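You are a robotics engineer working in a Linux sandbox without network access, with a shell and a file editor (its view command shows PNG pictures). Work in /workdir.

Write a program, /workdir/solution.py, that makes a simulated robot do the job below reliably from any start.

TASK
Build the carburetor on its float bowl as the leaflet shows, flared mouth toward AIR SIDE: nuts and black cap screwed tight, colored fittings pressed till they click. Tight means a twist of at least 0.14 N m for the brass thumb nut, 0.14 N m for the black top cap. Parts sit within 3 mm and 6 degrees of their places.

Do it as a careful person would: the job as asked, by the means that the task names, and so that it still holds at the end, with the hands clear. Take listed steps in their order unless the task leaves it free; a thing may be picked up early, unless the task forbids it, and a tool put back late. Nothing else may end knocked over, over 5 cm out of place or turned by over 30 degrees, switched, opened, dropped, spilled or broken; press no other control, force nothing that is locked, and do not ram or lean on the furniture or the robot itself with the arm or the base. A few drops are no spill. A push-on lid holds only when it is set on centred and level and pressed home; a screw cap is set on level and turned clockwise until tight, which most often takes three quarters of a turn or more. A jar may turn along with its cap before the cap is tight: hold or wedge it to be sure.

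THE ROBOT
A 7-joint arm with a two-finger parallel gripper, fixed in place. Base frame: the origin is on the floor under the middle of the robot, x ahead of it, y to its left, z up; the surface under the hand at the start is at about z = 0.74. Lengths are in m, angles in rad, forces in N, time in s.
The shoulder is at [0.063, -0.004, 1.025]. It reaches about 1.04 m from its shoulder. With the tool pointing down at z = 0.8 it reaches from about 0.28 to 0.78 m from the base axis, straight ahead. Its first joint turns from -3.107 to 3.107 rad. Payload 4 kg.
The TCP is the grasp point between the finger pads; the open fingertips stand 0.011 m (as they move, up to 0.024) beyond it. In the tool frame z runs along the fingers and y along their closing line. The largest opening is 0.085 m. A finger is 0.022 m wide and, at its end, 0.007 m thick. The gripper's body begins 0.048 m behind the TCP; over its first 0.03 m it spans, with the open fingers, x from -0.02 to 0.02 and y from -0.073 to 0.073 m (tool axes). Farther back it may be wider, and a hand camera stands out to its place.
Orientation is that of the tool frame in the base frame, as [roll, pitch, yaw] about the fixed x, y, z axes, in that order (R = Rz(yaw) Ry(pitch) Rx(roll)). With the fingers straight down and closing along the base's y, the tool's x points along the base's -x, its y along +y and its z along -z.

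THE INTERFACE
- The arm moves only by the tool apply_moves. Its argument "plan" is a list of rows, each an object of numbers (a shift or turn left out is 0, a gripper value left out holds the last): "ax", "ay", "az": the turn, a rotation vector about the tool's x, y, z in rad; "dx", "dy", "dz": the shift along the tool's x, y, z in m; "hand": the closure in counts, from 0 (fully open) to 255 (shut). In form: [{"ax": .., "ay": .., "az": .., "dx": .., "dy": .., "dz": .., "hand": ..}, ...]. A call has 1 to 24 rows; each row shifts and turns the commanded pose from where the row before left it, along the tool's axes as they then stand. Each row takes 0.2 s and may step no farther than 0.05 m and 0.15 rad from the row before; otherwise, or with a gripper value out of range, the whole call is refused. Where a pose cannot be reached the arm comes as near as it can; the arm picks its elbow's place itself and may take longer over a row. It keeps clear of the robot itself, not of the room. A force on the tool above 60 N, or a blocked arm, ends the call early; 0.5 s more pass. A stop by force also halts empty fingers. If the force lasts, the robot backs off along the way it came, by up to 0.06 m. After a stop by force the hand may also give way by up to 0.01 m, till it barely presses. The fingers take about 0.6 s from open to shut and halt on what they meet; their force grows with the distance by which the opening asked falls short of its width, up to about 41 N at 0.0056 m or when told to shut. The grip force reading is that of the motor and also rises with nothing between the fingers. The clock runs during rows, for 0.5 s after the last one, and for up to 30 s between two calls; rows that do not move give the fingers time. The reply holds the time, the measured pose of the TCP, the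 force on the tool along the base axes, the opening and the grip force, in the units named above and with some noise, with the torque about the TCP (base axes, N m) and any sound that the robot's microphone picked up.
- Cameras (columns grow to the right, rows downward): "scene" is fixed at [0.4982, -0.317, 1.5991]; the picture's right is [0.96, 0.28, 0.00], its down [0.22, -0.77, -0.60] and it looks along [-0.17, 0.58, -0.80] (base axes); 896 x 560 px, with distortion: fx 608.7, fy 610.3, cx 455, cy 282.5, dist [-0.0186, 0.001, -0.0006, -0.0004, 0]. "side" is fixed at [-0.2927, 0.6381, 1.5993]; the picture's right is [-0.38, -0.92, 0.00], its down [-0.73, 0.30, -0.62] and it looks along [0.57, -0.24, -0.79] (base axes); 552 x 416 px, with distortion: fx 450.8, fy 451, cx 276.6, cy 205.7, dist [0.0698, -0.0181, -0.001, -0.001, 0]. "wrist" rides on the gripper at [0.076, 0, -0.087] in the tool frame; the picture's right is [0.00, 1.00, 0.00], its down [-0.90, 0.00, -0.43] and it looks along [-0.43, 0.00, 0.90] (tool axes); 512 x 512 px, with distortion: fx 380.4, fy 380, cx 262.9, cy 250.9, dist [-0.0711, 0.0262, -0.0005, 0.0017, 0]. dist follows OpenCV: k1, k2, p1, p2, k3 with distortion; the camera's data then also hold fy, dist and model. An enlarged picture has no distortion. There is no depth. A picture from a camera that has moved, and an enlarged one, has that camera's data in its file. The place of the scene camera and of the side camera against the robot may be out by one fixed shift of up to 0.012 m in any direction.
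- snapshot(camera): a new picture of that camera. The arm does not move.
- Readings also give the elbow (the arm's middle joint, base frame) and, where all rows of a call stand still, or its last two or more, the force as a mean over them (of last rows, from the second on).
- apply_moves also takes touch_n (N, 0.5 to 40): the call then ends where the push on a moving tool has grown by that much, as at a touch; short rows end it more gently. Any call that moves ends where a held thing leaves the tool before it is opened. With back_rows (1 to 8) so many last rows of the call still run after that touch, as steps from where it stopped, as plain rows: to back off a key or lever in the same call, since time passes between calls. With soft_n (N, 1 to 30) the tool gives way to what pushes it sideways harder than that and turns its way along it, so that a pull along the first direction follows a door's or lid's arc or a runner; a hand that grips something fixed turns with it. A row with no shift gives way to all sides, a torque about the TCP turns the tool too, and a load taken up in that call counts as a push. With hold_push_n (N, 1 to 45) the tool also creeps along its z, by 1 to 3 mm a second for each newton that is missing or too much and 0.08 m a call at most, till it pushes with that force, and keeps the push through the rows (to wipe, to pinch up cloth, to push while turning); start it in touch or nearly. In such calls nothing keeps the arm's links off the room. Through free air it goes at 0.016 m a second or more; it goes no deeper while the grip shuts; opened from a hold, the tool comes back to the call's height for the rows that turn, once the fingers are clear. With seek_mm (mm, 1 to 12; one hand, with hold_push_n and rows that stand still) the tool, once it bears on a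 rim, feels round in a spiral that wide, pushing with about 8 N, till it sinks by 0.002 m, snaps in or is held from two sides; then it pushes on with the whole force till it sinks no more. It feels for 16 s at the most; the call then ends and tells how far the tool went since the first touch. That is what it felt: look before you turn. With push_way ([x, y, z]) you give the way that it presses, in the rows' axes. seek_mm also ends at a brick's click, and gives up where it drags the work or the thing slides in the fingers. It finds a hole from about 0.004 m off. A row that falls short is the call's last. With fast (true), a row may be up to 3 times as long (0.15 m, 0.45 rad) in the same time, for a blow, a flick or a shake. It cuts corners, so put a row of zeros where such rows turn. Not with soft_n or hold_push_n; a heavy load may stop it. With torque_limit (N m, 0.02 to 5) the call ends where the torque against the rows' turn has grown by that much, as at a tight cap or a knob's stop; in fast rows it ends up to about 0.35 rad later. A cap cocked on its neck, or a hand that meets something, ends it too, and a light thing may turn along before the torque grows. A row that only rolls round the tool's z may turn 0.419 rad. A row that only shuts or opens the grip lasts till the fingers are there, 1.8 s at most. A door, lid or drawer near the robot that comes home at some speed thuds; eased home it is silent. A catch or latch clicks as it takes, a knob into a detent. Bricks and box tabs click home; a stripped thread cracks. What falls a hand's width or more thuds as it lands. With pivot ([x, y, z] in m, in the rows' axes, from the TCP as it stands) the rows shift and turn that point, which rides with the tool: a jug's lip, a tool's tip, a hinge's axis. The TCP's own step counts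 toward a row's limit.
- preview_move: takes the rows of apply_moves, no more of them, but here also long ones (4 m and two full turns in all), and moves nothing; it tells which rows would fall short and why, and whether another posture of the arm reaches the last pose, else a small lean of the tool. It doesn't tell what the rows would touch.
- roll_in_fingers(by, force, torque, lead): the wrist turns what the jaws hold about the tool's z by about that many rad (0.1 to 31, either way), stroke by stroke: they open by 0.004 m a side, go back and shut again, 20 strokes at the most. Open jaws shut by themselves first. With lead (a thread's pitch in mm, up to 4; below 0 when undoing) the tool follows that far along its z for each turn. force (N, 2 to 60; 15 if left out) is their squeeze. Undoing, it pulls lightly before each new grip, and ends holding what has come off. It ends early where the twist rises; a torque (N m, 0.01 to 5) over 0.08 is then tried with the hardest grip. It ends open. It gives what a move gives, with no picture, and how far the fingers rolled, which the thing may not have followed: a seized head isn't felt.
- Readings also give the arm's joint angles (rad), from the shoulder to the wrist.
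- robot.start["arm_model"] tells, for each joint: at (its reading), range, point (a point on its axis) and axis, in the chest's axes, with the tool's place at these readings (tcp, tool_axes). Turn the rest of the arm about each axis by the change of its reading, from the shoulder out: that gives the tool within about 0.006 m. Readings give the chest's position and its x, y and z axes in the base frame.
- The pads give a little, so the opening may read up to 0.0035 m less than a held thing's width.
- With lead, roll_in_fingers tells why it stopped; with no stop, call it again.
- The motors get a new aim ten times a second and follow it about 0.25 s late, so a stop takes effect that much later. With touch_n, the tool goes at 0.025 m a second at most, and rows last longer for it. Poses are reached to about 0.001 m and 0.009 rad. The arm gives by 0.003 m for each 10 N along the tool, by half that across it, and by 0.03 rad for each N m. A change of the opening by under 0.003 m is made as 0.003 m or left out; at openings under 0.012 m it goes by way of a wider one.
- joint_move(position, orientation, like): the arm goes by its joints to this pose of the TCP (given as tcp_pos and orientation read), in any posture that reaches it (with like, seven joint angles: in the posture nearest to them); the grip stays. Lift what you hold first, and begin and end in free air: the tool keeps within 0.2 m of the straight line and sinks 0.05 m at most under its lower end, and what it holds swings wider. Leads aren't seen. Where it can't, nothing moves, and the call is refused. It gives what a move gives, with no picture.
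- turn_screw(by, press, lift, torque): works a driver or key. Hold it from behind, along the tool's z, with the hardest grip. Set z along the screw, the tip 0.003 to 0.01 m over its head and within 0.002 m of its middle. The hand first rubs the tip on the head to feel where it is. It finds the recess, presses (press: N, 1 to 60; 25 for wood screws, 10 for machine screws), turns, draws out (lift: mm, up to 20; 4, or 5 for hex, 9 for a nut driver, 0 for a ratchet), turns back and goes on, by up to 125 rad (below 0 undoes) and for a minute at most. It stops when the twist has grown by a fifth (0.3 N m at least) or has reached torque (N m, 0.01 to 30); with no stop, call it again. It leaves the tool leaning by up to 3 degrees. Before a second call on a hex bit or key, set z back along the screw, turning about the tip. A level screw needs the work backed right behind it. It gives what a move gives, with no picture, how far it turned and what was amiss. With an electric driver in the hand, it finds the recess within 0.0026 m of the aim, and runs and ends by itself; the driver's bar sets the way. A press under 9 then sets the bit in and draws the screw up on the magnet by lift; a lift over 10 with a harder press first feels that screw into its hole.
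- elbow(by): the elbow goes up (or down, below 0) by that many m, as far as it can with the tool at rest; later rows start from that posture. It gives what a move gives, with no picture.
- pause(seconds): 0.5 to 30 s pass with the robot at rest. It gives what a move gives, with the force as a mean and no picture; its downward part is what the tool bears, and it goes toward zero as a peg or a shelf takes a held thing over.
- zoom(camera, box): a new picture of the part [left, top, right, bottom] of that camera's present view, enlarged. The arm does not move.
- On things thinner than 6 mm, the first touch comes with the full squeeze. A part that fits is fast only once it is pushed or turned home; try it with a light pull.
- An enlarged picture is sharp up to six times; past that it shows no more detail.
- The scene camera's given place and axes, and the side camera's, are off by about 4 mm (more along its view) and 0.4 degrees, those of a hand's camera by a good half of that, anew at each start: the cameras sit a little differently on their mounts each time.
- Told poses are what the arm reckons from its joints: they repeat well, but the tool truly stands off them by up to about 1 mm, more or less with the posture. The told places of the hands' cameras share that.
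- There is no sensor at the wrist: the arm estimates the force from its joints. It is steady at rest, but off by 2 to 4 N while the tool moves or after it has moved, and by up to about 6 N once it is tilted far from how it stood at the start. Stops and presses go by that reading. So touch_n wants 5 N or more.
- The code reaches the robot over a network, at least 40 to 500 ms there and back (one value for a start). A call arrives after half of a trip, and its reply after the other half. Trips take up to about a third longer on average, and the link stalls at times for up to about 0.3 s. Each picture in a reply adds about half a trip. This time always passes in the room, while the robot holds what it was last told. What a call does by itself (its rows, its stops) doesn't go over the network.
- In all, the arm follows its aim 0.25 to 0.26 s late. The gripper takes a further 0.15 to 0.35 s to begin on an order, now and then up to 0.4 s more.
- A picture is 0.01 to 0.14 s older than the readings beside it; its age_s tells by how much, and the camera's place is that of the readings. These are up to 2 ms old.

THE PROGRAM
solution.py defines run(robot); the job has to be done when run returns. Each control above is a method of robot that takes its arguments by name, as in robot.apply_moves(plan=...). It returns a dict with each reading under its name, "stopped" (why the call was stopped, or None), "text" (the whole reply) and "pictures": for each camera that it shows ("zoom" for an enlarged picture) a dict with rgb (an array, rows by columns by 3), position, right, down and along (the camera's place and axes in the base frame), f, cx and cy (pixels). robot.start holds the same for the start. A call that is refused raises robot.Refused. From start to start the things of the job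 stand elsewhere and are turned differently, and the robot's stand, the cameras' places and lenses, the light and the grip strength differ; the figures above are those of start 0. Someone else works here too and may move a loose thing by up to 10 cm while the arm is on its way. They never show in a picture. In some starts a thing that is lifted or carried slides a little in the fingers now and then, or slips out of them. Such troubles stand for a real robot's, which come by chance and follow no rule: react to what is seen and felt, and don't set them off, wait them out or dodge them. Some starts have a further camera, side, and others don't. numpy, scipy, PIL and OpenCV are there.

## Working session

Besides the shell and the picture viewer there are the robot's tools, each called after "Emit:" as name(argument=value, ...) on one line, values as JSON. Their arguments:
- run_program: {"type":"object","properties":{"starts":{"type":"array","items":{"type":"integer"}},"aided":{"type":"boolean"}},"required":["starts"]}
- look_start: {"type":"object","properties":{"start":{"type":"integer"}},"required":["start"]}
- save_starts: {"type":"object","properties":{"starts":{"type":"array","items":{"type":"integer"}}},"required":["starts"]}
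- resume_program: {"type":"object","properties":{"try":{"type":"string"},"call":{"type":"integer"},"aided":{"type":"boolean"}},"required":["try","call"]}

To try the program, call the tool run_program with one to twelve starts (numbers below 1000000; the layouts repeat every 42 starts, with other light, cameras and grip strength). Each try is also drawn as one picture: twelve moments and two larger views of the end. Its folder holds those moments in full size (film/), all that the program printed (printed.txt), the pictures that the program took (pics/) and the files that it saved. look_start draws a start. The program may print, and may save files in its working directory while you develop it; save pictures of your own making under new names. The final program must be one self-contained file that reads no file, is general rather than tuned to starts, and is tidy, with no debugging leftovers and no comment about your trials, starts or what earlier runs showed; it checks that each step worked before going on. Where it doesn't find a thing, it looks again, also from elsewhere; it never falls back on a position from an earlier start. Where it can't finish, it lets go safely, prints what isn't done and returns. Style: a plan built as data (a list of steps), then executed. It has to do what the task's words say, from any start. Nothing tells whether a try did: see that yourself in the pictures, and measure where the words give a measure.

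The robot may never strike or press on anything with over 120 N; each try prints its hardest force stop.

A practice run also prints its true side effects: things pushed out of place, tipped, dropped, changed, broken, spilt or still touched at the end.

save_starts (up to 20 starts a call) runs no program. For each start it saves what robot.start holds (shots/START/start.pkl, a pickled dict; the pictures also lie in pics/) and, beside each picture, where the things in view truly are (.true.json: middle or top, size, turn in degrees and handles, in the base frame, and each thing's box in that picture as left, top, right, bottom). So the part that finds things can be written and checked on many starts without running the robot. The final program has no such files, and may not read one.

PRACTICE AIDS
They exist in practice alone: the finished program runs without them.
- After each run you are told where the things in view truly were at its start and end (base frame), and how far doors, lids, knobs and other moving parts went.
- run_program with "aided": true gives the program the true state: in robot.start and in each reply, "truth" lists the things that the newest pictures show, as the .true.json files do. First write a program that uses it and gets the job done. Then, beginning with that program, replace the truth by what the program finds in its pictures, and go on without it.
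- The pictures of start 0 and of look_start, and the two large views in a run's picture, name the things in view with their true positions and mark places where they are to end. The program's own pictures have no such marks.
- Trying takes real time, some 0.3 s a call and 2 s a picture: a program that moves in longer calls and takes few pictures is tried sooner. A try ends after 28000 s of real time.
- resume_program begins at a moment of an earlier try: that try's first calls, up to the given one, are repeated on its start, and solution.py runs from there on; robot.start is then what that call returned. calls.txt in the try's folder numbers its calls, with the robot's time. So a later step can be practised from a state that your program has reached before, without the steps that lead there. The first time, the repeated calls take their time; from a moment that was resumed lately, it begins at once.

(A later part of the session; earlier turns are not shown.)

```bash
cd /workdir; wc -l dev/src/*.py; cat dev/src/80_builder.py
```

```text
  256 dev/src/10_geometry.py
  123 dev/src/20_shapes.py
  115 dev/src/25_kinds.py
  149 dev/src/30_arm.py
  192 dev/src/40_view.py
  226 dev/src/50_scene.py
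  313 dev/src/60_planner.py
  261 dev/src/70_finder.py
  332 dev/src/80_builder.py
 1967 total


# ------------------------------------------------------------------ the work

TOUCH, BEARING, FIRM_PINCH, HARDEST_PRESS, TIGHT = 6, 22, 35, 50, 0.14
SEATED = np.array([3 * MM, 6 * DEG, 5.5 * DEG])
FEELING_ROUND = np.vstack([np.zeros((2, 3)), 1.2 * MM * circle(Z, 5), 2.4 * MM * circle(Z, 8)])


class Builder(Finder):
    """Carries out the steps of the plan."""

    def __init__(self, robot):
        super().__init__(robot)
        self.gripped, self.plainness = None, 1.0

    def measure_hold(self, view):
        """Measure how the held part sits in the fingers, in which it may have slid down or swung."""
        part, across = self.held, view.tool[:3, 1]
        down = unit(across[2] * across - Z)
        axes, pads = np.c_[np.cross(across, down), across, down], put(view.tool, (fingertip(self.grip) - 5 * MM) * Z)
        expected = view.tool @ inv(self.gripped)
        spins = part.kind is BODY
        part.pose, met = fit(part.kind.shape, expected, [view], (0.6, 0.5, 2, 0.5, 1.2, 0.5 + 2 * spins), axes)
        needed = max(met + 0.15, 0.8 * self.plainness)
        slips = product((0, 3, 7, 12), (0, -8, 8, -20, 20), (0, -5, 5) if spins else (0,))
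        for slid, angle, turn in slips if met < 0.8 * self.plainness else ():
            guess = shift(slid * MM * down) @ about(pads, across, angle * DEG) @ expected @ turned(Z, turn * DEG)
            T, share = fit(part.kind.shape, guess, [view], (1.5, 0.5, 3, 1, 6, 1 + 2 * spins), axes)
            if share - 0.004 * abs(angle) > needed:
                part.pose, met, needed = T, share, share
        self.hold = inv(part.pose) @ view.tool
        change = untwist(inv(expected) @ part.pose)
        self.note("hold", round(float(met), 2), untwist(inv(view.tool) @ part.pose @ self.gripped) / np.repeat((MM, DEG), 3))
        if norm(change[:3]) > 2 * MM or norm(change[3:]) > 3 * DEG:
            self.gripped = self.hold

    def pick(self, thing, grasp):
        arm = self.arm
        self.spread(grasp.width + SPARE)
        self.travel(backed(thing.pose @ grasp.pose, HOVER))
        self.confirm(thing)
        self.moved(arm.slide(backed(thing.pose @ grasp.pose, 0.6 * HOVER)))
        for _ in range(2):
            if not arm.slide(thing.pose @ grasp.pose, 3 * MM, touch_n=TOUCH):
                break
        self.plainness = self.confirm(thing)
        off = put(inv(arm.tool), thing.middle) - put(inv(grasp.pose), thing.kind.shape.middle)
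        self.note("off", off / MM)
        if norm(off) > 4 * MM:
            raise Lost(f"the fingers did not get round the {thing.kind.name}")
        arm.jaws(grasp.width - grasp.give - thing.kind.squeeze * MM)
        if not -grasp.give - 5 * MM < arm.width - grasp.width < 5 * MM:
            arm.jaws(grasp.width + SPARE)
            raise Lost(f"the fingers missed the {thing.kind.name}")
        self.held, self.grip = thing, arm.width
        self.hold = self.gripped = shift(grasp.pose[:3, :3] @ (off * (-1, 0, -1))) @ grasp.pose
        for T in self.planner.way_out(thing, arm.aim):
            self.moved(arm.slide(T, 6 * MM))
        self.measure_hold(self.camera.look(thing.corners))

    def line_up(self, place):
        """Bring the held part just over its place; gives its pose there, and how far over that it is to be let go."""
        part, space = self.held, Space(self.scene, self.held)
        ways = (self.planner.delivery(replace(place, drop=place.drop + more * MM), self.hold, self.grip, space, margin * MM)
                for margin, more in ((2, 0), (0.8, 0), (0.8, 2), (0, 2)))
        seat, height = next(filter(None, ways), (None, None))
        if seat is None:
            raise Trouble(f"there is no room to put the {part.kind.name} in its place")
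        self.travel(raised(seat @ self.hold, place.entry + 15 * MM))
        planned = seat
        for gap in (4 * MM, 2 * MM):
            view = self.camera.look(np.vstack([part.corners, ball(seat[:3, 3] + place.entry * Z, 30 * MM)]))
            self.measure_hold(view)
            if place.onto:
                known = place.onto.pose
                met = self.measure(place.onto, [view], 0.6, (1.5, 1, 0.7, 0.5))
                seat, place.onto.pose = place.onto.pose @ inv(known) @ planned, known
                self.note("onto", round(float(met), 2), (seat - planned)[:3, 3] / MM)
            self.moved(self.arm.slide(raised(seat @ self.hold, place.entry + gap), 5 * MM))
        return seat, height

    def over(self, seat):
        """How far the held part is over its seat."""
        return (self.arm.tool @ inv(self.hold) - seat)[2, 3]

    def lower(self, place):
        """Bring the held part down into its place, feeling round for it if it catches; gives its pose there."""
        arm = self.arm
        seat, height = self.line_up(place)
        for tried, aside in enumerate(FEELING_ROUND):
            def tool(over):
                return shift(aside) @ raised(seat @ self.hold, over)

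            if tried:
                self.moved(arm.slide(raised(arm.tool, 5 * MM)))
                self.measure_hold(self.camera.look(self.held.corners))
                self.moved(arm.slide(tool(self.over(seat))))
            for push, aim in ((TOUCH, height or -2 * MM), (2 * TOUCH, height - 7 * MM)):
                arm.slide(tool(aim), 1.5 * MM, touch_n=push)
                self.moved(None)
                self.note("over", self.over(seat) / MM)
                if self.over(seat) < max(height, place.stop) + 2.5 * MM:
                    if push > TOUCH:
                        arm.slide(tool(max(self.over(seat), height)))
                    return seat
        raise Trouble(f"the {self.held.kind.name} does not go into its place")

    def let_go(self, T):
        arm, part = self.arm, self.held
        arm.jaws(self.grip + 8 * MM)
        part.pose, part.score, self.held = T, 1, None
        self.moved(arm.slide(backed(arm.aim, 45 * MM), 8 * MM))

    def set_aside(self):
        """Put the held part down on a free spot of the table, at rest if it can be, else as it hangs in the fingers."""
        arm, part, shape = self.arm, self.held, self.held.kind.shape
        self.moved(arm.slide(raised(arm.aim, 0.07)))
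        spots, space = self.planner.free_spots(part, 0.55), Space(self.scene, part)
        places = [Place(shift(spot) @ AROUND @ rest, drop=MM) for rest, spot in product(part.kind.rests, spots)]
        for spot in spots:
            T = pose(pointing(arm.outward(spot))) @ inv(self.hold)
            low = min(lowest(shape, T), lowest(hand_shape(self.grip + 7 * MM), T @ self.hold) - MM)
            places.append(Place((shift(spot - np.r_[put(T, shape.middle)[:2], low]) @ T)[None], drop=MM))
        for place in places:
            if self.planner.delivery(place, self.hold, self.grip, space, MM):
                return self.let_go(self.lower(place))

    def press(self, part):
        """Push a fitting home with the tips of the shut fingers, harder and harder till it clicks."""
        arm = self.arm
        arm.jaws(0)
        T = self.planner.fingertips_on(part)
        self.travel(raised(T, 15 * MM))
        idle = arm.force[2]
        arm.slide(raised(T, -3 * MM), 1.5 * MM, touch_n=TOUCH)
        for _ in range(16):
            push, off = arm.force[2] - idle, (arm.tool - T)[:3, 3]
            self.note("pressed", off / MM, arm.force, arm.sounds)
            if self.clicked() or push > HARDEST_PRESS or norm(off[:2]) > 3 * MM or off[2] < -4 * MM:
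                break
            if arm.follow([shift((*-off[:2], -3.5 * MM)) @ arm.aim]):
                break
        self.moved(arm.follow(straight(arm.aim, T, 8 * MM) + straight(T, raised(T, 45 * MM), 15 * MM)))
        return self.clicked() or push > HARDEST_PRESS

    def clicked(self):
        return any(word in str(self.arm.sounds) for word in ("snap", "click"))

    def let_twist(self):
        """Turn on a little, open the fingers and turn on again; gives the torque that went with the grip."""
        arm, torques = self.arm, []
        for number, angle in enumerate((10, 3, 3, 1, 1, 1)):
            if number == 3:
                arm.jaws(self.grip + 7 * MM)
            arm.follow([arm.aim @ turned(Z, angle * DEG)])
            torques.append(arm.torque[2])
        self.note("twist", np.mean(torques[:3]) - np.mean(torques[3:]), np.array(torques) * 100)
        return np.mean(torques[:3]) - np.mean(torques[3:])

    def arc_here(self, T):
        """The free turn of the hand at this place that begins nearest to how it is turned now: its first pose and its angle."""
        space = Space(self.scene, self.held)
        for margin in (2 * MM, 0.5 * MM):
            for first, angle in self.planner.arcs(T, self.grip, space, margin):
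                if between(first[:3, 0], self.arm.aim[:3, 0]) < 25 * DEG:
                    return first, angle - 5 * DEG
        raise Trouble(f"there is no room to turn the {self.held.kind.name}")

    def bear_round(self, seat, start, arc):
        """Turn a nut on with the fingertips bearing on its rim, which twists it harder than a weak pinch does."""
        arm, opening = self.arm, 15 * MM
        top = raised(start, self.held.kind.shape.top + fingertip(opening) - (start - seat)[2, 3])
        for _ in range(2):
            arm.slide(raised(arm.aim, (top - arm.aim)[2, 3] + 6 * MM), 10 * MM)
            arm.aim = arm.tool
            arm.jaws(opening)
            arm.roll_back(raised(top, 4 * MM))
            idle = arm.force[2]
            for depth in range(4, 20, 3):
                if arm.force[2] - idle < BEARING:
                    arm.follow([raised(top, -depth * MM)] * 2)
            self.note("bearing", arm.force, arm.width / MM, (arm.tool - top)[:3, 3] / MM)
            arm.follow([arm.aim @ turned(Z, turn) for turn in np.linspace(0, arc, 2 + int(arc / 0.25))])
            self.note("borne", arm.force, arm.width / MM, (arm.tool - top)[:3, 3] / MM)
        arm.slide(raised(arm.aim, (top - arm.aim)[2, 3] + 6 * MM), 10 * MM)

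    def screw(self, seat, pitch):
        """Turn the held part home, stroke by stroke, till the twist has been felt three times; tells whether it was."""
        arm, part, hold = self.arm, self.held, self.hold
        grip = part.kind.grips[0]
        deep = pose(pointing(0), ((grip.zone[1] - grip.bite - 1) * MM + fingertip(self.grip)) * Z)
        start, full_arc = self.arc_here(seat @ deep)
        arc = full_arc - between(start[:3, 0], arm.aim[:3, 0])
        first = height = self.over(seat)
        felt = []
        while True:
            nearly_home = height < pitch * arc / (2 * np.pi) + 0.5 * MM
            angle = arc - 19 * DEG * nearly_home
            starting, height = height > first - MM, max(height - pitch * angle / (2 * np.pi), 0)
            low = raised(seat, height - (1.5 if starting else 0.4) * MM)
            turns = np.linspace(0, angle, 2 + int(angle / (0.14 if starting else 0.3)))
            arm.follow([low @ turned(Z, -turn) @ hold for turn in turns], torque_limit=0.4)
            if nearly_home:
                weak = part.kind is NUT and arm.pinch < FIRM_PINCH
                felt.append(self.let_twist() > TIGHT + 0.01)
                if sum(felt[-4:]) == 3 or len(felt) == 30:
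                    if weak:
                        self.bear_round(seat, start, full_arc)
                    return sum(felt) >= 3
            else:
                arm.jaws(self.grip + 7 * MM)
            hold, arc = inv(seat) @ start, full_arc
            arm.roll_back(raised(seat, height) @ hold)
            arm.jaws(self.grip - part.kind.squeeze * MM if len(felt) < 10 else 0)
            self.moved(None)

    def square_up(self, part, seat):
        """Push on a float's inner face with the edges of both fingertips, which turns it square on its pin."""
        arm, opening, lean = self.arm, 20 * MM, 32 * DEG
        out = unit((seat - self.scene.the(BOWL).pose)[:3, 3] * (1, 1, 0))
        along, across = -np.cos(lean) * Z - np.sin(lean) * out, np.cos(lean) * out - np.sin(lean) * Z
        edge = seat[:3, 3] + (FLOAT.shape.top - 3 * MM) * Z - 15.5 * MM * out
        point = edge - fingertip(opening) * along - 11 * MM * across
        space = Space(self.scene, part)
        tools = [pose(np.c_[x, np.cross(along, x), along], point) for x in (across, -across)]
        tools = [T for T in tools if space.clear([raised(T, 8 * MM), raised(T, 35 * MM)], hand_shape(opening), 2 * MM) and arm.reaches(T)[0]]
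        if tools:
            T = tools[arm.solve(tools)[1].argmin()]
            self.spread(opening)
            self.travel(raised(T, 35 * MM))
            self.moved(arm.slide(raised(T, 6 * MM)))
            arm.slide(T, MM, touch_n=1.5 * TOUCH)
            arm.slide(shift(4 * MM * out) @ arm.aim, 0.7 * MM, touch_n=1.5 * TOUCH)
            self.note("squared", (arm.tool - T)[:3, 3] @ out / MM, (arm.tool - T)[2, 3] / MM, arm.force)
            self.moved(arm.follow([raised(T, MM), raised(T, 8 * MM), raised(T, 35 * MM)]))

    def inspect(self, part, seat, count):
        """Measure a part that should be on its seat, in so many further views.

        Gives how far its top is off, how far it leans and how far it is turned, or inf if it does not show there.
        """
        kind, top = part.kind, shift(part.kind.shape.top * Z)
        views = [self.camera.look(part.corners)] + (self.views_of(part.corners, count, 0.18 + kind.shape.reach) if count else [])
        play = 0.7 if len(views) == 1 else 2
        fits = [fit(kind.shape, raised(seat, height * MM) @ turned(Z, turn * DEG), views,
                    (play, play, 3, 2 * play, 2 * play, 6 * bool(kind.sides)), screens=self.screens(part)) + (height,)
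                for height, turn in product((0, 4, 8, 14, 20), (0, -7, 7) if kind is FLOAT else (0,))]
        part.pose, met, _ = max(fits, key=lambda entry: entry[1] - 0.005 * entry[2])
        off = untwist(inv(seat @ top) @ part.pose @ top)
        self.note("check", round(float(met), 2), off / np.repeat((MM, DEG), 3))
        return np.array([norm(off[:3]), norm(off[3:5]), abs(off[5])]) if met > 0.5 else np.full(3, np.inf)

    def mount(self, step, place):
        """Put the held part in its place and fasten it; tells whether it then sits there."""
        part, fast = self.held, False
        self.arm.sounds.clear()
        seat = self.lower(place)
        if step.way == "screw":
            fast = self.screw(seat, step.pitch * MM)
        self.let_go(seat)
        if step.way == "press":
            fast = self.clicked() or self.press(part) or self.press(part)
        allowed = 2 * SEATED if fast else SEATED
        off = self.inspect(part, seat, 2 * (step.kind in (FLOAT, BODY)))
        for _ in range(3 * (step.way == "square")):
            if off[0] < 2 * allowed[0] and off[2] > 2.5 * DEG:
                self.square_up(part, seat)
                off = self.inspect(part, seat, 2)
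        if (off > allowed).any():
            part.pose = seat
            off = self.inspect(part, seat, 3)
        if (off > allowed).any():
            return False
        part.pose, part.loose = part.pose if step.kind is BODY else seat, False
        if step.way in ("screw", "press") and not fast:
            print(f"Not sure that this is fast: {step.name}")
        return True

    def do(self, step):
        """Bring a part to its seat, by way of other places if it has to be taken anew; after trouble, begin again."""
        part, troubles = None, 0
        for _ in range(16):
            try:
                part = self.find(step.kind, part)
                move = self.planner.next_move(part, step)
                if not move:
                    raise (Hopeless if troubles > 1 else Trouble)(f"there is no room to take the {step.kind.name}")
                grasp, place = move
                self.note("grasp", grasp.key, grasp.give)
                self.pick(part, grasp)
                if not place.onto or place.onto.kind is not step.onto:
                    self.let_go(self.lower(place))
                elif self.mount(step, place):
                    return
                else:
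                    raise Trouble(f"the {step.kind.name} does not sit in its place")
            except Hopeless:
                raise
            except Trouble as trouble:
                print(f"{step.name}: {trouble}")
                self.note("trouble", trouble)
                troubles += 1
                self.free_hand()
                if troubles == 8 or self.held:
                    break
        raise Trouble(f"the {step.kind.name} could not be mounted")

    def free_hand(self):
        """Put down what the hand holds, and draw it back."""
        for _ in range(3):
            with suppress(Trouble):
                if self.held:
                    self.set_aside()
        self.arm.slide(backed(self.arm.aim, 45 * MM), 10 * MM)

    def stand_clear(self):
        self.free_hand()
        with suppress(Trouble):
            self.travel(pose(pointing(self.heading), 0.42 * level(self.heading) + (self.scene.table + 0.33) * Z))


def run(robot):
    builder, left = Builder(robot), list(PLAN)
    try:
        builder.survey()
        while left:
            builder.do(left[0])
            print(f"Done: {left.pop(0).name}")
    except (Trouble, robot.Refused) as trouble:
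        print(f"Stopped: {trouble}. Not done: {'; '.join(step.name for step in left)}.")
    builder.stand_clear()
```

```bash
cd /workdir; cat dev/mk.py; cat dev/br.sh; cat dev/exp/nut7.py; ls dev dev/exp
```

```text
"mk.py [-r RUN STEP] [-l LAST] [-x extra.py]"
import sys,glob,base64,pickle,zlib
a=sys.argv[1:]; src=''.join(open(f).read() for f in sorted(glob.glob('/workdir/dev/src/*.py')))
state,first,last='',0,99
if '-r' in a:
    i=a.index('-r'); run=glob.glob('/workdir/runs/%s*'%a[i+1])[0]; first=int(a[i+2]) if a[i+2].isdigit() else 0; raw=open(run+('/step%02d.state'%first if a[i+2].isdigit() else '/%s.state'%a[i+2]),'rb').read(); state=base64.b64encode(raw).decode()
    print(run,'call',pickle.loads(zlib.decompress(raw))['n'])
if '-l' in a: last=int(a[a.index('-l')+1])
extra=open(a[a.index('-x')+1]).read() if '-x' in a else ''
open('/workdir/solution.py','w').write(src+'\n'+extra+open('/workdir/dev/dbg.py').read()+'SKIP = [%s]\n'%(a[a.index('-s')+1] if '-s' in a else '')+'FIRST, LAST, STATE = %d, %d, %r\n'%(first,last,state))
#!/bin/bash
# brief log
awk '/^# (grasp|over|check|trouble|truth|twist|variant)|^==|^Traceback|Error|^cpu/{print}' $1/log.txt | cut -c1-${2:-110} | awk '/^# (over|twist)/{printf "%s ", $3; next} {print}'
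def nutz(b, part, seat):
    v = b.camera.look(put(seat, ball(.02 * Z, .03)))
    t = [t for t in TAP.truth if t['name'].split()[-1] == part.kind.name.split()[-1] and norm(np.array(t['centre'][:2]) - seat[:2, 3]) < .01]
    log('# nut', [(x['foot_top_z'][0], x['yaw']) for x in t], (v.tool - seat)[:3, 3] / MM)

def experiment(self):
    arm, part, seat = self.arm, self.held, self.seat_
    arm.slide(raised(seat @ self.hold, -2 * MM), 1.5 * MM, touch_n=TOUCH)
    rb = Arm.roll_back
    def roll_back(a, goal):
        r = rb(a, goal); nutz(self, part, seat); a.aim = goal; return r
    Arm.roll_back = roll_back
    grip = part.kind.grips[0]
    deep = pose(pointing(0), ((grip.zone[1] - grip.bite - 1) * MM + fingertip(self.grip)) * Z)
    start, arc = self.arc_here(seat @ deep)
    log('screw', self.screw(seat, MM))
    for shut in (1, 0):
        arm.roll_back(start); arm.slide(start @ turned(Z, 10 * DEG))
        if shut: arm.jaws(0)
        rows = []
        for k in range(50 if shut else 25):
            arm.follow([start @ turned(Z, (11 + k) * DEG)] * 3)
            rows.append((arm.torque[2] * 100, wrap(heading_of(arm.tool[:3, 0]) - heading_of(arm.aim[:3, 0])) / DEG * 100, arm.width / MM))
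        for r in np.array(rows).T: log('# profile', shut, ' '.join('%.0f' % x if abs(x - 22) > 1 or x == round(x) else '%.1f' % x for x in r))
        arm.jaws(self.grip + 7 * MM)
    arm.roll_back(start); arm.jaws(0); f = []
    for k in range(8):
        arm.follow([raised(start, 1.5 * MM * (k + 1))] * 3); f.append(arm.force[2])
    arm.jaws(self.grip + 7 * MM); arm.follow([arm.aim] * 3)
    log('# pull', np.array(f), arm.force[2])
dev:
a.png
a1.py
b.png
b1.py
b2.py
base0.py
bowlfit.pkl
br.sh
c1.py
c2.py
colours.pkl
d1.py
d2.py
d3.py
d4.py
d5.py
dbg.py
dims.py
exp
g1.py
g2.py
g3.py
g4.py
h1.py
h2.py
kin0.py
lib.py
mk.py
mont.py
o1.txt
o2.txt
ortho.py
ov.py
p1.py
p2.py
p3.py
rec_026_start10.pkl
rec_026_start11.pkl
rec_026_start13.pkl
rec_026_start14.pkl
rec_030_start12.pkl
rec_030_start15.pkl
rec_030_start16.pkl
rec_030_start17.pkl
rec_030_start18.pkl
rec_030_start19.pkl
rec_030_start20.pkl
rec_030_start21.pkl
rec_030_start22.pkl
rec_030_start26.pkl
rec_030_start27.pkl
rec_030_start7.pkl
rec_031_start23.pkl
rec_031_start24.pkl
rec_031_start25.pkl
rec_031_start28.pkl
rec_031_start29.pkl
rec_031_start46.pkl
rec_031_start55.pkl
rec_031_start56.pkl
rec_031_start61.pkl
rec_031_start63.pkl
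rec_031_start64.pkl
rl.py
s1.py
s2.py
s3.py
s4.py
s5.py
s6.py
s7.py
sheet.py
sheet0.png
sheet1.png
sheet2.png
slips.py
src
src_026
sub.py
t1.py
t2.py
t3.py
t4.py
tri.py
truth.py
tw.py
tw2.py
v1.py
vis0.py

dev/exp:
data1.py
grip1.py
model1.py
model2.py
mv1.py
nut1.py
nut10.py
nut2.py
nut3.py
nut4.py
nut5.py
nut6.py
nut7.py
nut8.py
nut9.py
rel1.py
sq1.py
step1.py
step2.py
```

```bash
cd /workdir; cat dev/src/10_geometry.py dev/src/20_shapes.py
```

```text
"""Builds the carburetor on its float bowl, step by step as the leaflet shows.

The parts are found by colour and outline in the hand camera's pictures and
measured by fitting their edges. Each is gripped, stood upright if need be,
measured again in the fingers, and then set in, pressed or screwed home.
Shapes are given in mm; everything else is in m, rad and N.
"""
from contextlib import contextmanager, suppress
from copy import copy
from dataclasses import dataclass, replace
from functools import cache, cached_property, partial
from itertools import chain, islice, product

import cv2
import numpy as np
from scipy import ndimage
from scipy.spatial import ConvexHull, cKDTree
from scipy.spatial.transform import Rotation

MM, DEG = 1e-3, np.pi / 180
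X, Y, Z = np.eye(3)


class Trouble(Exception):
    """Something did not go as it should."""


# ---------------------------------------------------------------- geometry

def norm(v):
    return np.linalg.norm(v, axis=-1)


def unit(v):
    return np.asarray(v, float) / (norm(v)[..., None] + 1e-12)


def wrap(angle):
    return (angle + np.pi) % (2 * np.pi) - np.pi


def between(u, v):
    return np.arccos(np.clip((unit(u) * unit(v)).sum(-1), -1, 1))


def spin(axis, angle):
    return Rotation.from_rotvec(np.asarray(angle, float)[..., None] * axis).as_matrix()


def pose(R=np.eye(3), p=(0, 0, 0)):
    T = np.eye(4)
    T[:3, :3], T[:3, 3] = R, p
    return T


def shift(p):
    return pose(p=p)


def turned(axis, angle):
    return pose(spin(axis, angle))


def inv(T):
    return pose(T[:3, :3].T, -T[:3, :3].T @ T[:3, 3])


def put(T, points):
    return np.asarray(points) @ T[:3, :3].T + T[:3, 3]


def about(point, axis, angle):
    """The turn about an axis through a point."""
    return shift(point) @ turned(axis, angle) @ shift(-point)


def twist(x):
    """The pose of a shift x[:3] and a rotation vector x[3:]."""
    return pose(Rotation.from_rotvec(x[3:]).as_matrix(), x[:3])


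def untwist(T):
    return np.r_[T[:3, 3], Rotation.from_matrix(T[:3, :3]).as_rotvec()]


def level(heading):
    return np.array([np.cos(heading), np.sin(heading), 0])


def heading_of(v):
    return np.arctan2(v[1], v[0])


def circle(axis, count):
    """Unit vectors all round an axis."""
    a = unit(np.cross(axis, X if abs(axis[0]) < 0.8 else Y))
    angles = (np.arange(count)[:, None] + 0.5) * 2 * np.pi / count
    return a * np.cos(angles) + np.cross(axis, a) * np.sin(angles)


def grid(*axes):
    return np.stack(np.meshgrid(*axes, indexing="ij"), -1).reshape(-1, len(axes))


class Shape:
    """A thing as coloured cones, blocks and thin plates, with its sharp edges.

    bore: the radius and the height of an opening down its axis, through which one can look in.
    """

    def __init__(self, bore=None):
        self.cones, self.blocks, self.plates, self.spots, self.ways, self.bore = [], [], [], [], [], bore

    def ring(self, centre, radius, axis=Z):
        out = circle(axis, 12 + 2 * round(radius))
        self.spots.append((centre + radius * out) * MM)
        self.ways.append(np.cross(axis, out))
        return self

    def line(self, *corners):
        for a, b in zip(np.array(corners, float), np.array(corners[1:], float)):
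            count = 2 + round(norm(b - a) / 5)
            self.spots.append((a + (b - a) * (np.arange(count)[:, None] + 1) / (count + 1)) * MM)
            self.ways.append(np.tile(unit(b - a), (count, 1)))
        return self

    def frame(self, x, y, z):
        return self.line((x, y, z), (-x, y, z), (-x, -y, z), (x, -y, z), (x, y, z))

    def cone(self, colour, a, b, ra, rb, outlined=True):
        self.cones.append((np.array(a) * MM, np.array(b) * MM, ra * MM, rb * MM, colour, outlined))
        return self

    def block(self, colour, a, b):
        self.blocks.append((np.minimum(a, b) * MM, np.maximum(a, b) * MM, colour))
        return self

    def plate(self, colour, *corners):
        self.plates.append((np.array(corners) * MM, colour))
        return self

    def lathe(self, colour, *profile, at=(0, 0), outlined=True):
        """A turned piece from (radius, height) pairs, bottom first."""
        for (ra, za), (rb, zb) in zip(profile, profile[1:]):
            if zb > za:
                self.cone(colour, (*at, za), (*at, zb), ra, rb, outlined and zb - za > 2.5)
        return self

    def rings(self, *profile, at=(0, 0)):
        for radius, z in profile:
            self.ring((*at, z), radius)
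        return self

    def edges(self, eye):
        """Points and directions of the edges and outlines as seen from eye."""
        spots, ways = list(self.spots), list(self.ways)
        for a, b, ra, rb, _, outlined in self.cones:
            length, axis = norm(b - a), unit(b - a)
            height = (eye - a) @ axis
            out = eye - a - height * axis
            cos = (ra + (rb - ra) * height / length) / (norm(out) + 1e-9)
            if not outlined or abs(cos) > 0.9:
                continue
            count = 3 + round(length / (2.5 * MM))
            along = (np.arange(count)[:, None] + 1) / (count + 1)
            for side in (-1, 1):
                w = cos * unit(out) + side * np.sqrt(1 - cos ** 2) * np.cross(axis, unit(out))
                p, q = a + ra * w, b + rb * w
                spots.append(p + (q - p) * along)
                ways.append(np.tile(unit(q - p), (count, 1)))
        spots, ways = np.vstack(spots), np.vstack(ways)
        shown = ~self.hides(spots, eye)
        return spots[shown], ways[shown]

    def hides(self, points, eye, skin=0.15 * MM):
        """Which of the points this shape hides from eye."""
        ray, hit = eye - points, np.zeros(len(points), bool)
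        with np.errstate(all="ignore"):
            for low, high, _ in self.blocks:
                t0, t1 = (low + skin - points) / ray, (high - skin - points) / ray
                hit |= np.maximum(np.minimum(t0, t1).max(1), 0) < np.minimum(np.maximum(t0, t1).min(1), 1)
            for corners, _ in self.plates:
                sides = np.roll(corners, -1, 0) - corners
                normal = np.cross(*sides[:2])
                t = (corners[0] - points) @ normal / (ray @ normal)
                inside = np.cross(sides, (points + t[:, None] * ray)[:, None] - corners) @ normal > 0
                hit |= (t > 0.002) & (t < 1) & inside.all(1)
            for a, b, ra, rb, _, _ in self.cones:
                length, axis = norm(b - a), unit(b - a)
                height, rise = (points - a) @ axis, ray @ axis
                out, away = points - a - height[:, None] * axis, ray - rise[:, None] * axis
                t0, t1 = -height / rise, (length - height) / rise
                first, last = np.maximum(np.minimum(t0, t1), 0), np.minimum(np.maximum(t0, t1), 1)
                nearest = np.clip(-(out * away).sum(1) / (away * away).sum(1), first, last)
                for t in (first, last, nearest):
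                    radius = ra + (rb - ra) * (height + t * rise) / length
                    hit |= (last - first > 1e-4) & (norm(out + t[:, None] * away) < radius - skin)
            if self.bore:
                radius, top = np.array(self.bore) * MM
                rim = points + ray * (top - points[:, 2:]) / ray[:, 2:]
                hit = np.where(norm(points[:, :2]) < radius, (points[:, 2] < top - skin) & (norm(rim[:, :2]) > radius + skin), hit)
        return hit

    @cached_property
    def solids(self):
        """The corners and the colour of each convex piece."""
        pieces = [(grid(*zip(low, high)), colour) for low, high, colour in self.blocks] + self.plates
        for a, b, ra, rb, colour, _ in self.cones:
            out = circle(unit(b - a), 16)
            pieces.append((np.vstack([a + ra * out, b + rb * out]), colour))
        return pieces

    @cached_property
    def corners(self):
        return np.vstack([corners for corners, _ in self.solids])

    @cached_property
    def colours(self):
        return list(dict.fromkeys(colour for _, colour in self.solids))

    @cached_property
    def pieces(self):
        """For each piece that shows: its rows in corners, and the number of its colour."""
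        ends = np.cumsum([len(corners) for corners, _ in self.solids])
        return [(slice(end - len(corners), end), 1 + self.colours.index(colour))
                for end, (corners, colour) in zip(ends, self.solids) if colour != "air"]

    @cached_property
    def middle(self):
        return (self.corners.min(0) + self.corners.max(0)) / 2

    @cached_property
    def top(self):
        return self.corners[:, 2].max()

    @cached_property
    def reach(self):
        return norm(self.corners - self.middle).max()

    @cached_property
    def skin(self):
        """Points all over the surface."""
        gap, points = 4 * MM, []
        for low, high, _ in self.blocks:
            inside = grid(*(np.linspace(a, b, 2 + int((b - a) / gap)) for a, b in zip(low, high)))
            points.append(inside[((inside == low) | (inside == high)).any(1)])
        for corners, _ in self.plates:
            a, b, c, d = corners[[0, 1, 2, -1]]
            u, v = grid(*(np.linspace(0, 1, 2 + int(norm(side) / (1.5 * gap))) for side in (b - a, d - a))).T[..., None]
            points.append((a + u * (b - a)) * (1 - v) + (d + u * (c - d)) * v)
        for a, b, ra, rb, _, _ in self.cones:
            out = circle(unit(b - a), 8 + int(7 * max(ra, rb) / gap))
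            points += [a + (b - a) * t + (ra + (rb - ra) * t) * out
                       for t in np.linspace(0, 1, 2 + int(norm(b - a) / gap))]
            points += [end + r * t * out for end, r in ((a, ra), (b, rb)) for t in np.arange(0, 1, gap / r)]
        return np.vstack(points)


# ---------------------------------------------------------------- the parts

STUDS, PINS = (-64, 64), (-16, 16)
INLET_BOSS, CHOKE_BOSS, VENT_BOSS = (28, -20, 44), (0, 36, 60), (0, -38, 60)
RACK_HOLES, RACK_TOP, CRADLE_TOP = (-90, -30, 30, 90), 30, 14


def bowl_shape():
    s = Shape().block("wood", (-80, -45, 0), (80, 45, 18)).frame(80, 45, 18)
    s.line((-30, -45.1, 3.4), (30, -45.1, 3.4)).line((-30, -45.1, 3.4), (-30, -45.1, 18)).line((30, -45.1, 3.4), (30, -45.1, 18))
    for k, stud, pin in zip((-1, 1), STUDS, PINS):
        s.block("steel", (-34, k * 25.6, 18), (34, k * 27.4, 51.5)).block("steel", (k * 32.6, -27, 18), (k * 34.6, 27, 51.5))
        s.block("steel", (k * 34, -9.1, 45), (k * 72.5, 9.1, 51.2))
        s.line((k * 35, -9.1, 51.2), (k * 72.5, -9.1, 51.2), (k * 72.5, 9.1, 51.2), (k * 35, 9.1, 51.2))
        s.line((-30, k * 27.4, 51.5), (30, k * 27.4, 51.5)).line((-30, k * 25.6, 51.5), (30, k * 25.6, 51.5))
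        s.line((k * 32.6, -23, 51.5), (k * 32.6, 23, 51.5))
        s.lathe("steel", (2.95, 52), (2.95, 72.5), (2, 74), at=(stud, 0)).ring((stud, 0, 74), 2)
        s.lathe("steel", (1.5, 24), (1.5, 50), at=(pin, 0))
        for side in (-1, 1):
            s.line(*[np.array((k * 68, side * 34, 24)) + 5.6 * level((30 + 60 * n) * DEG) for n in range(7)])
    return s.block("steel", (-33, -26, 18), (33, 26, 23))


def rack_shape():
    s = Shape().block("teak", (-115, -15, 0), (115, 15, RACK_TOP)).frame(114.6, 14.6, RACK_TOP)
    for x in RACK_HOLES:
        s.ring((x, 0, RACK_TOP), 4.2)
    return s


def cradle_shape():
    s = Shape().block("teak", (-30, -40, 0), (30, 40, 4))
    for k in (-1, 1):
        s.block("teak", (k * 22, -40, 0), (k * 28, 40, CRADLE_TOP))
        s.line(*[(k * x, y, CRADLE_TOP) for x, y in ((22, 40), (28, 40), (28, -40), (22, -40), (22, 40))])
    return s


def stand_shape():
    s = Shape().plate("steel", (-210, -87, 2), (210, -87, 2), (210, 87, 2), (-210, 87, 2))
    for y in (-87, -83):
        s.plate("steel", (-210, y, 2), (210, y, 2), (210, y + 143, 270), (-210, y + 143, 270))
    for x in (-127, 127):
        s.plate("steel", (x, -82, 2), (x, 75, 2), (x, 14, 182))
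    s.line((-210, -87, 2), (210, -87, 2)).line((-210, -80, 2), (-210, 87, 2), (210, 87, 2), (210, -80, 2))
    return s.line((-210, -87, 2), (-210, 56, 270), (210, 56, 270), (210, -87, 2))


def float_shape():
    s = Shape().block("black", (-11.8, -20.7, 0.3), (11.8, 20.7, 23.8)).frame(11.8, 20.7, 23.7).frame(11.8, 20.7, 0.3)
    for x, y in product((-11.8, 11.8), (-20.7, 20.7)):
        s.line((x, y, 0.3), (x, y, 23.7))
    return s.rings((4.2, 0), (4.2, 24))


def gasket_shape():
    s = Shape()
    for k, stud in zip((-1, 1), STUDS):
        s.block("mint", (-35, k * 22, 0), (35, k * 28, 3)).block("mint", (k * 29, -28, 0), (k * 35, 28, 3))
        s.block("mint", (k * 34, -10, 0), (k * 75, 10, 3))
        for z in (0, 3):
            s.line(*[(k * x, k * y, z) for x, y in ((35, 28), (35, 10), (75, 10), (75, -10), (35, -10), (35, -28), (-35, -28))])
            s.ring((stud, 0, z), 3.7)
    return s.frame(29, 22, 0).frame(29, 22, 3)


def body_shape():
    s = Shape((17.86, 78)).block("steel", (-34.5, -27.4, 0), (34.5, 27.4, 4.8)).block("steel", (-74.5, -9.4, 0), (74.5, 9.4, 3.9))
    for k, stud in zip((-1, 1), STUDS):
        s.line(*[(k * x, k * y, 4.8) for x, y in ((34.5, 10), (34.5, 27.4), (-34.5, 27.4), (-34.5, 10))])
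        s.line(*[(k * x, y, 3.9) for x, y in ((35, 9.4), (74.5, 9.4), (74.5, -9.4), (35, -9.4))]).ring((stud, 0, 3.9), 3.66)
    s.lathe("steel", (20.5, 4), (20.5, 68), (18.85, 68), (18.85, 78)).rings((20.5, 68), (18.85, 78), (17.86, 78))
    for (x, y, z), radius, foot in ((INLET_BOSS, 6.75, 5), (CHOKE_BOSS, 7.65, 46), (VENT_BOSS, 7.65, 47)):
        s.lathe("steel", (radius, foot), (radius, z), at=(x, y)).rings((radius, z), (4.6, z), at=(x, y))
    s.cone("steel", (0, -50, 28), (0, -26, 28), 22, 18.5).cone("steel", (0, -26, 28), (0, 46, 28), 18.5, 18.5)
    return s.ring((0, -50, 28), 22, Y).ring((0, 46, 28), 18.5, Y)


def nut_shape():
    s = Shape().lathe("brass", (7.9, 0), (7.9, 9), (11, 9), (11, 30))
    return s.rings((7.8, 0.2), (11, 8.9), (10.9, 30))


def inlet_shape():
    s = Shape().lathe("steel", (2.6, 0), (3.6, 1), (3.6, 9), (7, 9), (7, 23), (3, 23), (3, 30), (4, 30), (2.8, 36))
    return s.rings((2.6, 0), (7, 9), (7, 22.5), (4, 30), (2.8, 36))


def choke_shape():
    s = Shape().lathe("brass", (2.6, 0), (3.6, 1), (3.6, 9), (6.8, 9), (6.8, 13)).lathe("blue", (8, 13), (8, 24.5), (6.7, 26))
    return s.rings((2.6, 0), (6.8, 9), (8, 13), (6.7, 26))


def vent_shape():
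    s = Shape().lathe("brass", (2.6, 0), (3.6, 1), (3.6, 9), (7, 9), (7, 21), (8.5, 21), (8.5, 25))
    return s.rings((2.6, 0), (7, 9), (8.5, 21), (8.4, 24.8))


def slide_shape():
    s = Shape((12.9, 58)).lathe("mirror", (15.9, 0), (15.9, 57)).lathe("dusk", (15.9, 57), (15.9, 58))
    return s.rings((15.9, 0), (15.9, 58), (12.9, 58), (12.9, 52.5), (3.5, 52.5))


def needle_shape():
    return Shape().lathe("brass", (1.35, 0), (1.35, 54.5), (5, 54.5), (5, 66)).rings((1, 0.3), (4.9, 54.7), (4.8, 65.7))


def spring_shape():
    s = Shape()
    for x, y, _ in 9 * circle(Z, 24):
        s.lathe("wire", (1.1, 0), (1.1, 23), at=(x, y), outlined=False)
    return s.lathe("air", (10.1, 0), (10.1, 22)).rings((10.1, 1), (10.1, 22.7), (8.5, 23))


def cap_shape():
    s = Shape().lathe("black", (23.8, 0), (23.8, 25)).lathe("brass", (4, 25), (4, 35), (3, 36))
    return s.rings((23.7, 0.7), (23.6, 25), (3, 36))


def boot_shape():
    return Shape().lathe("red", (8, 0), (8, 16), (4.1, 26.5), (3.4, 27)).rings((8, 0), (4.1, 26.5))
```

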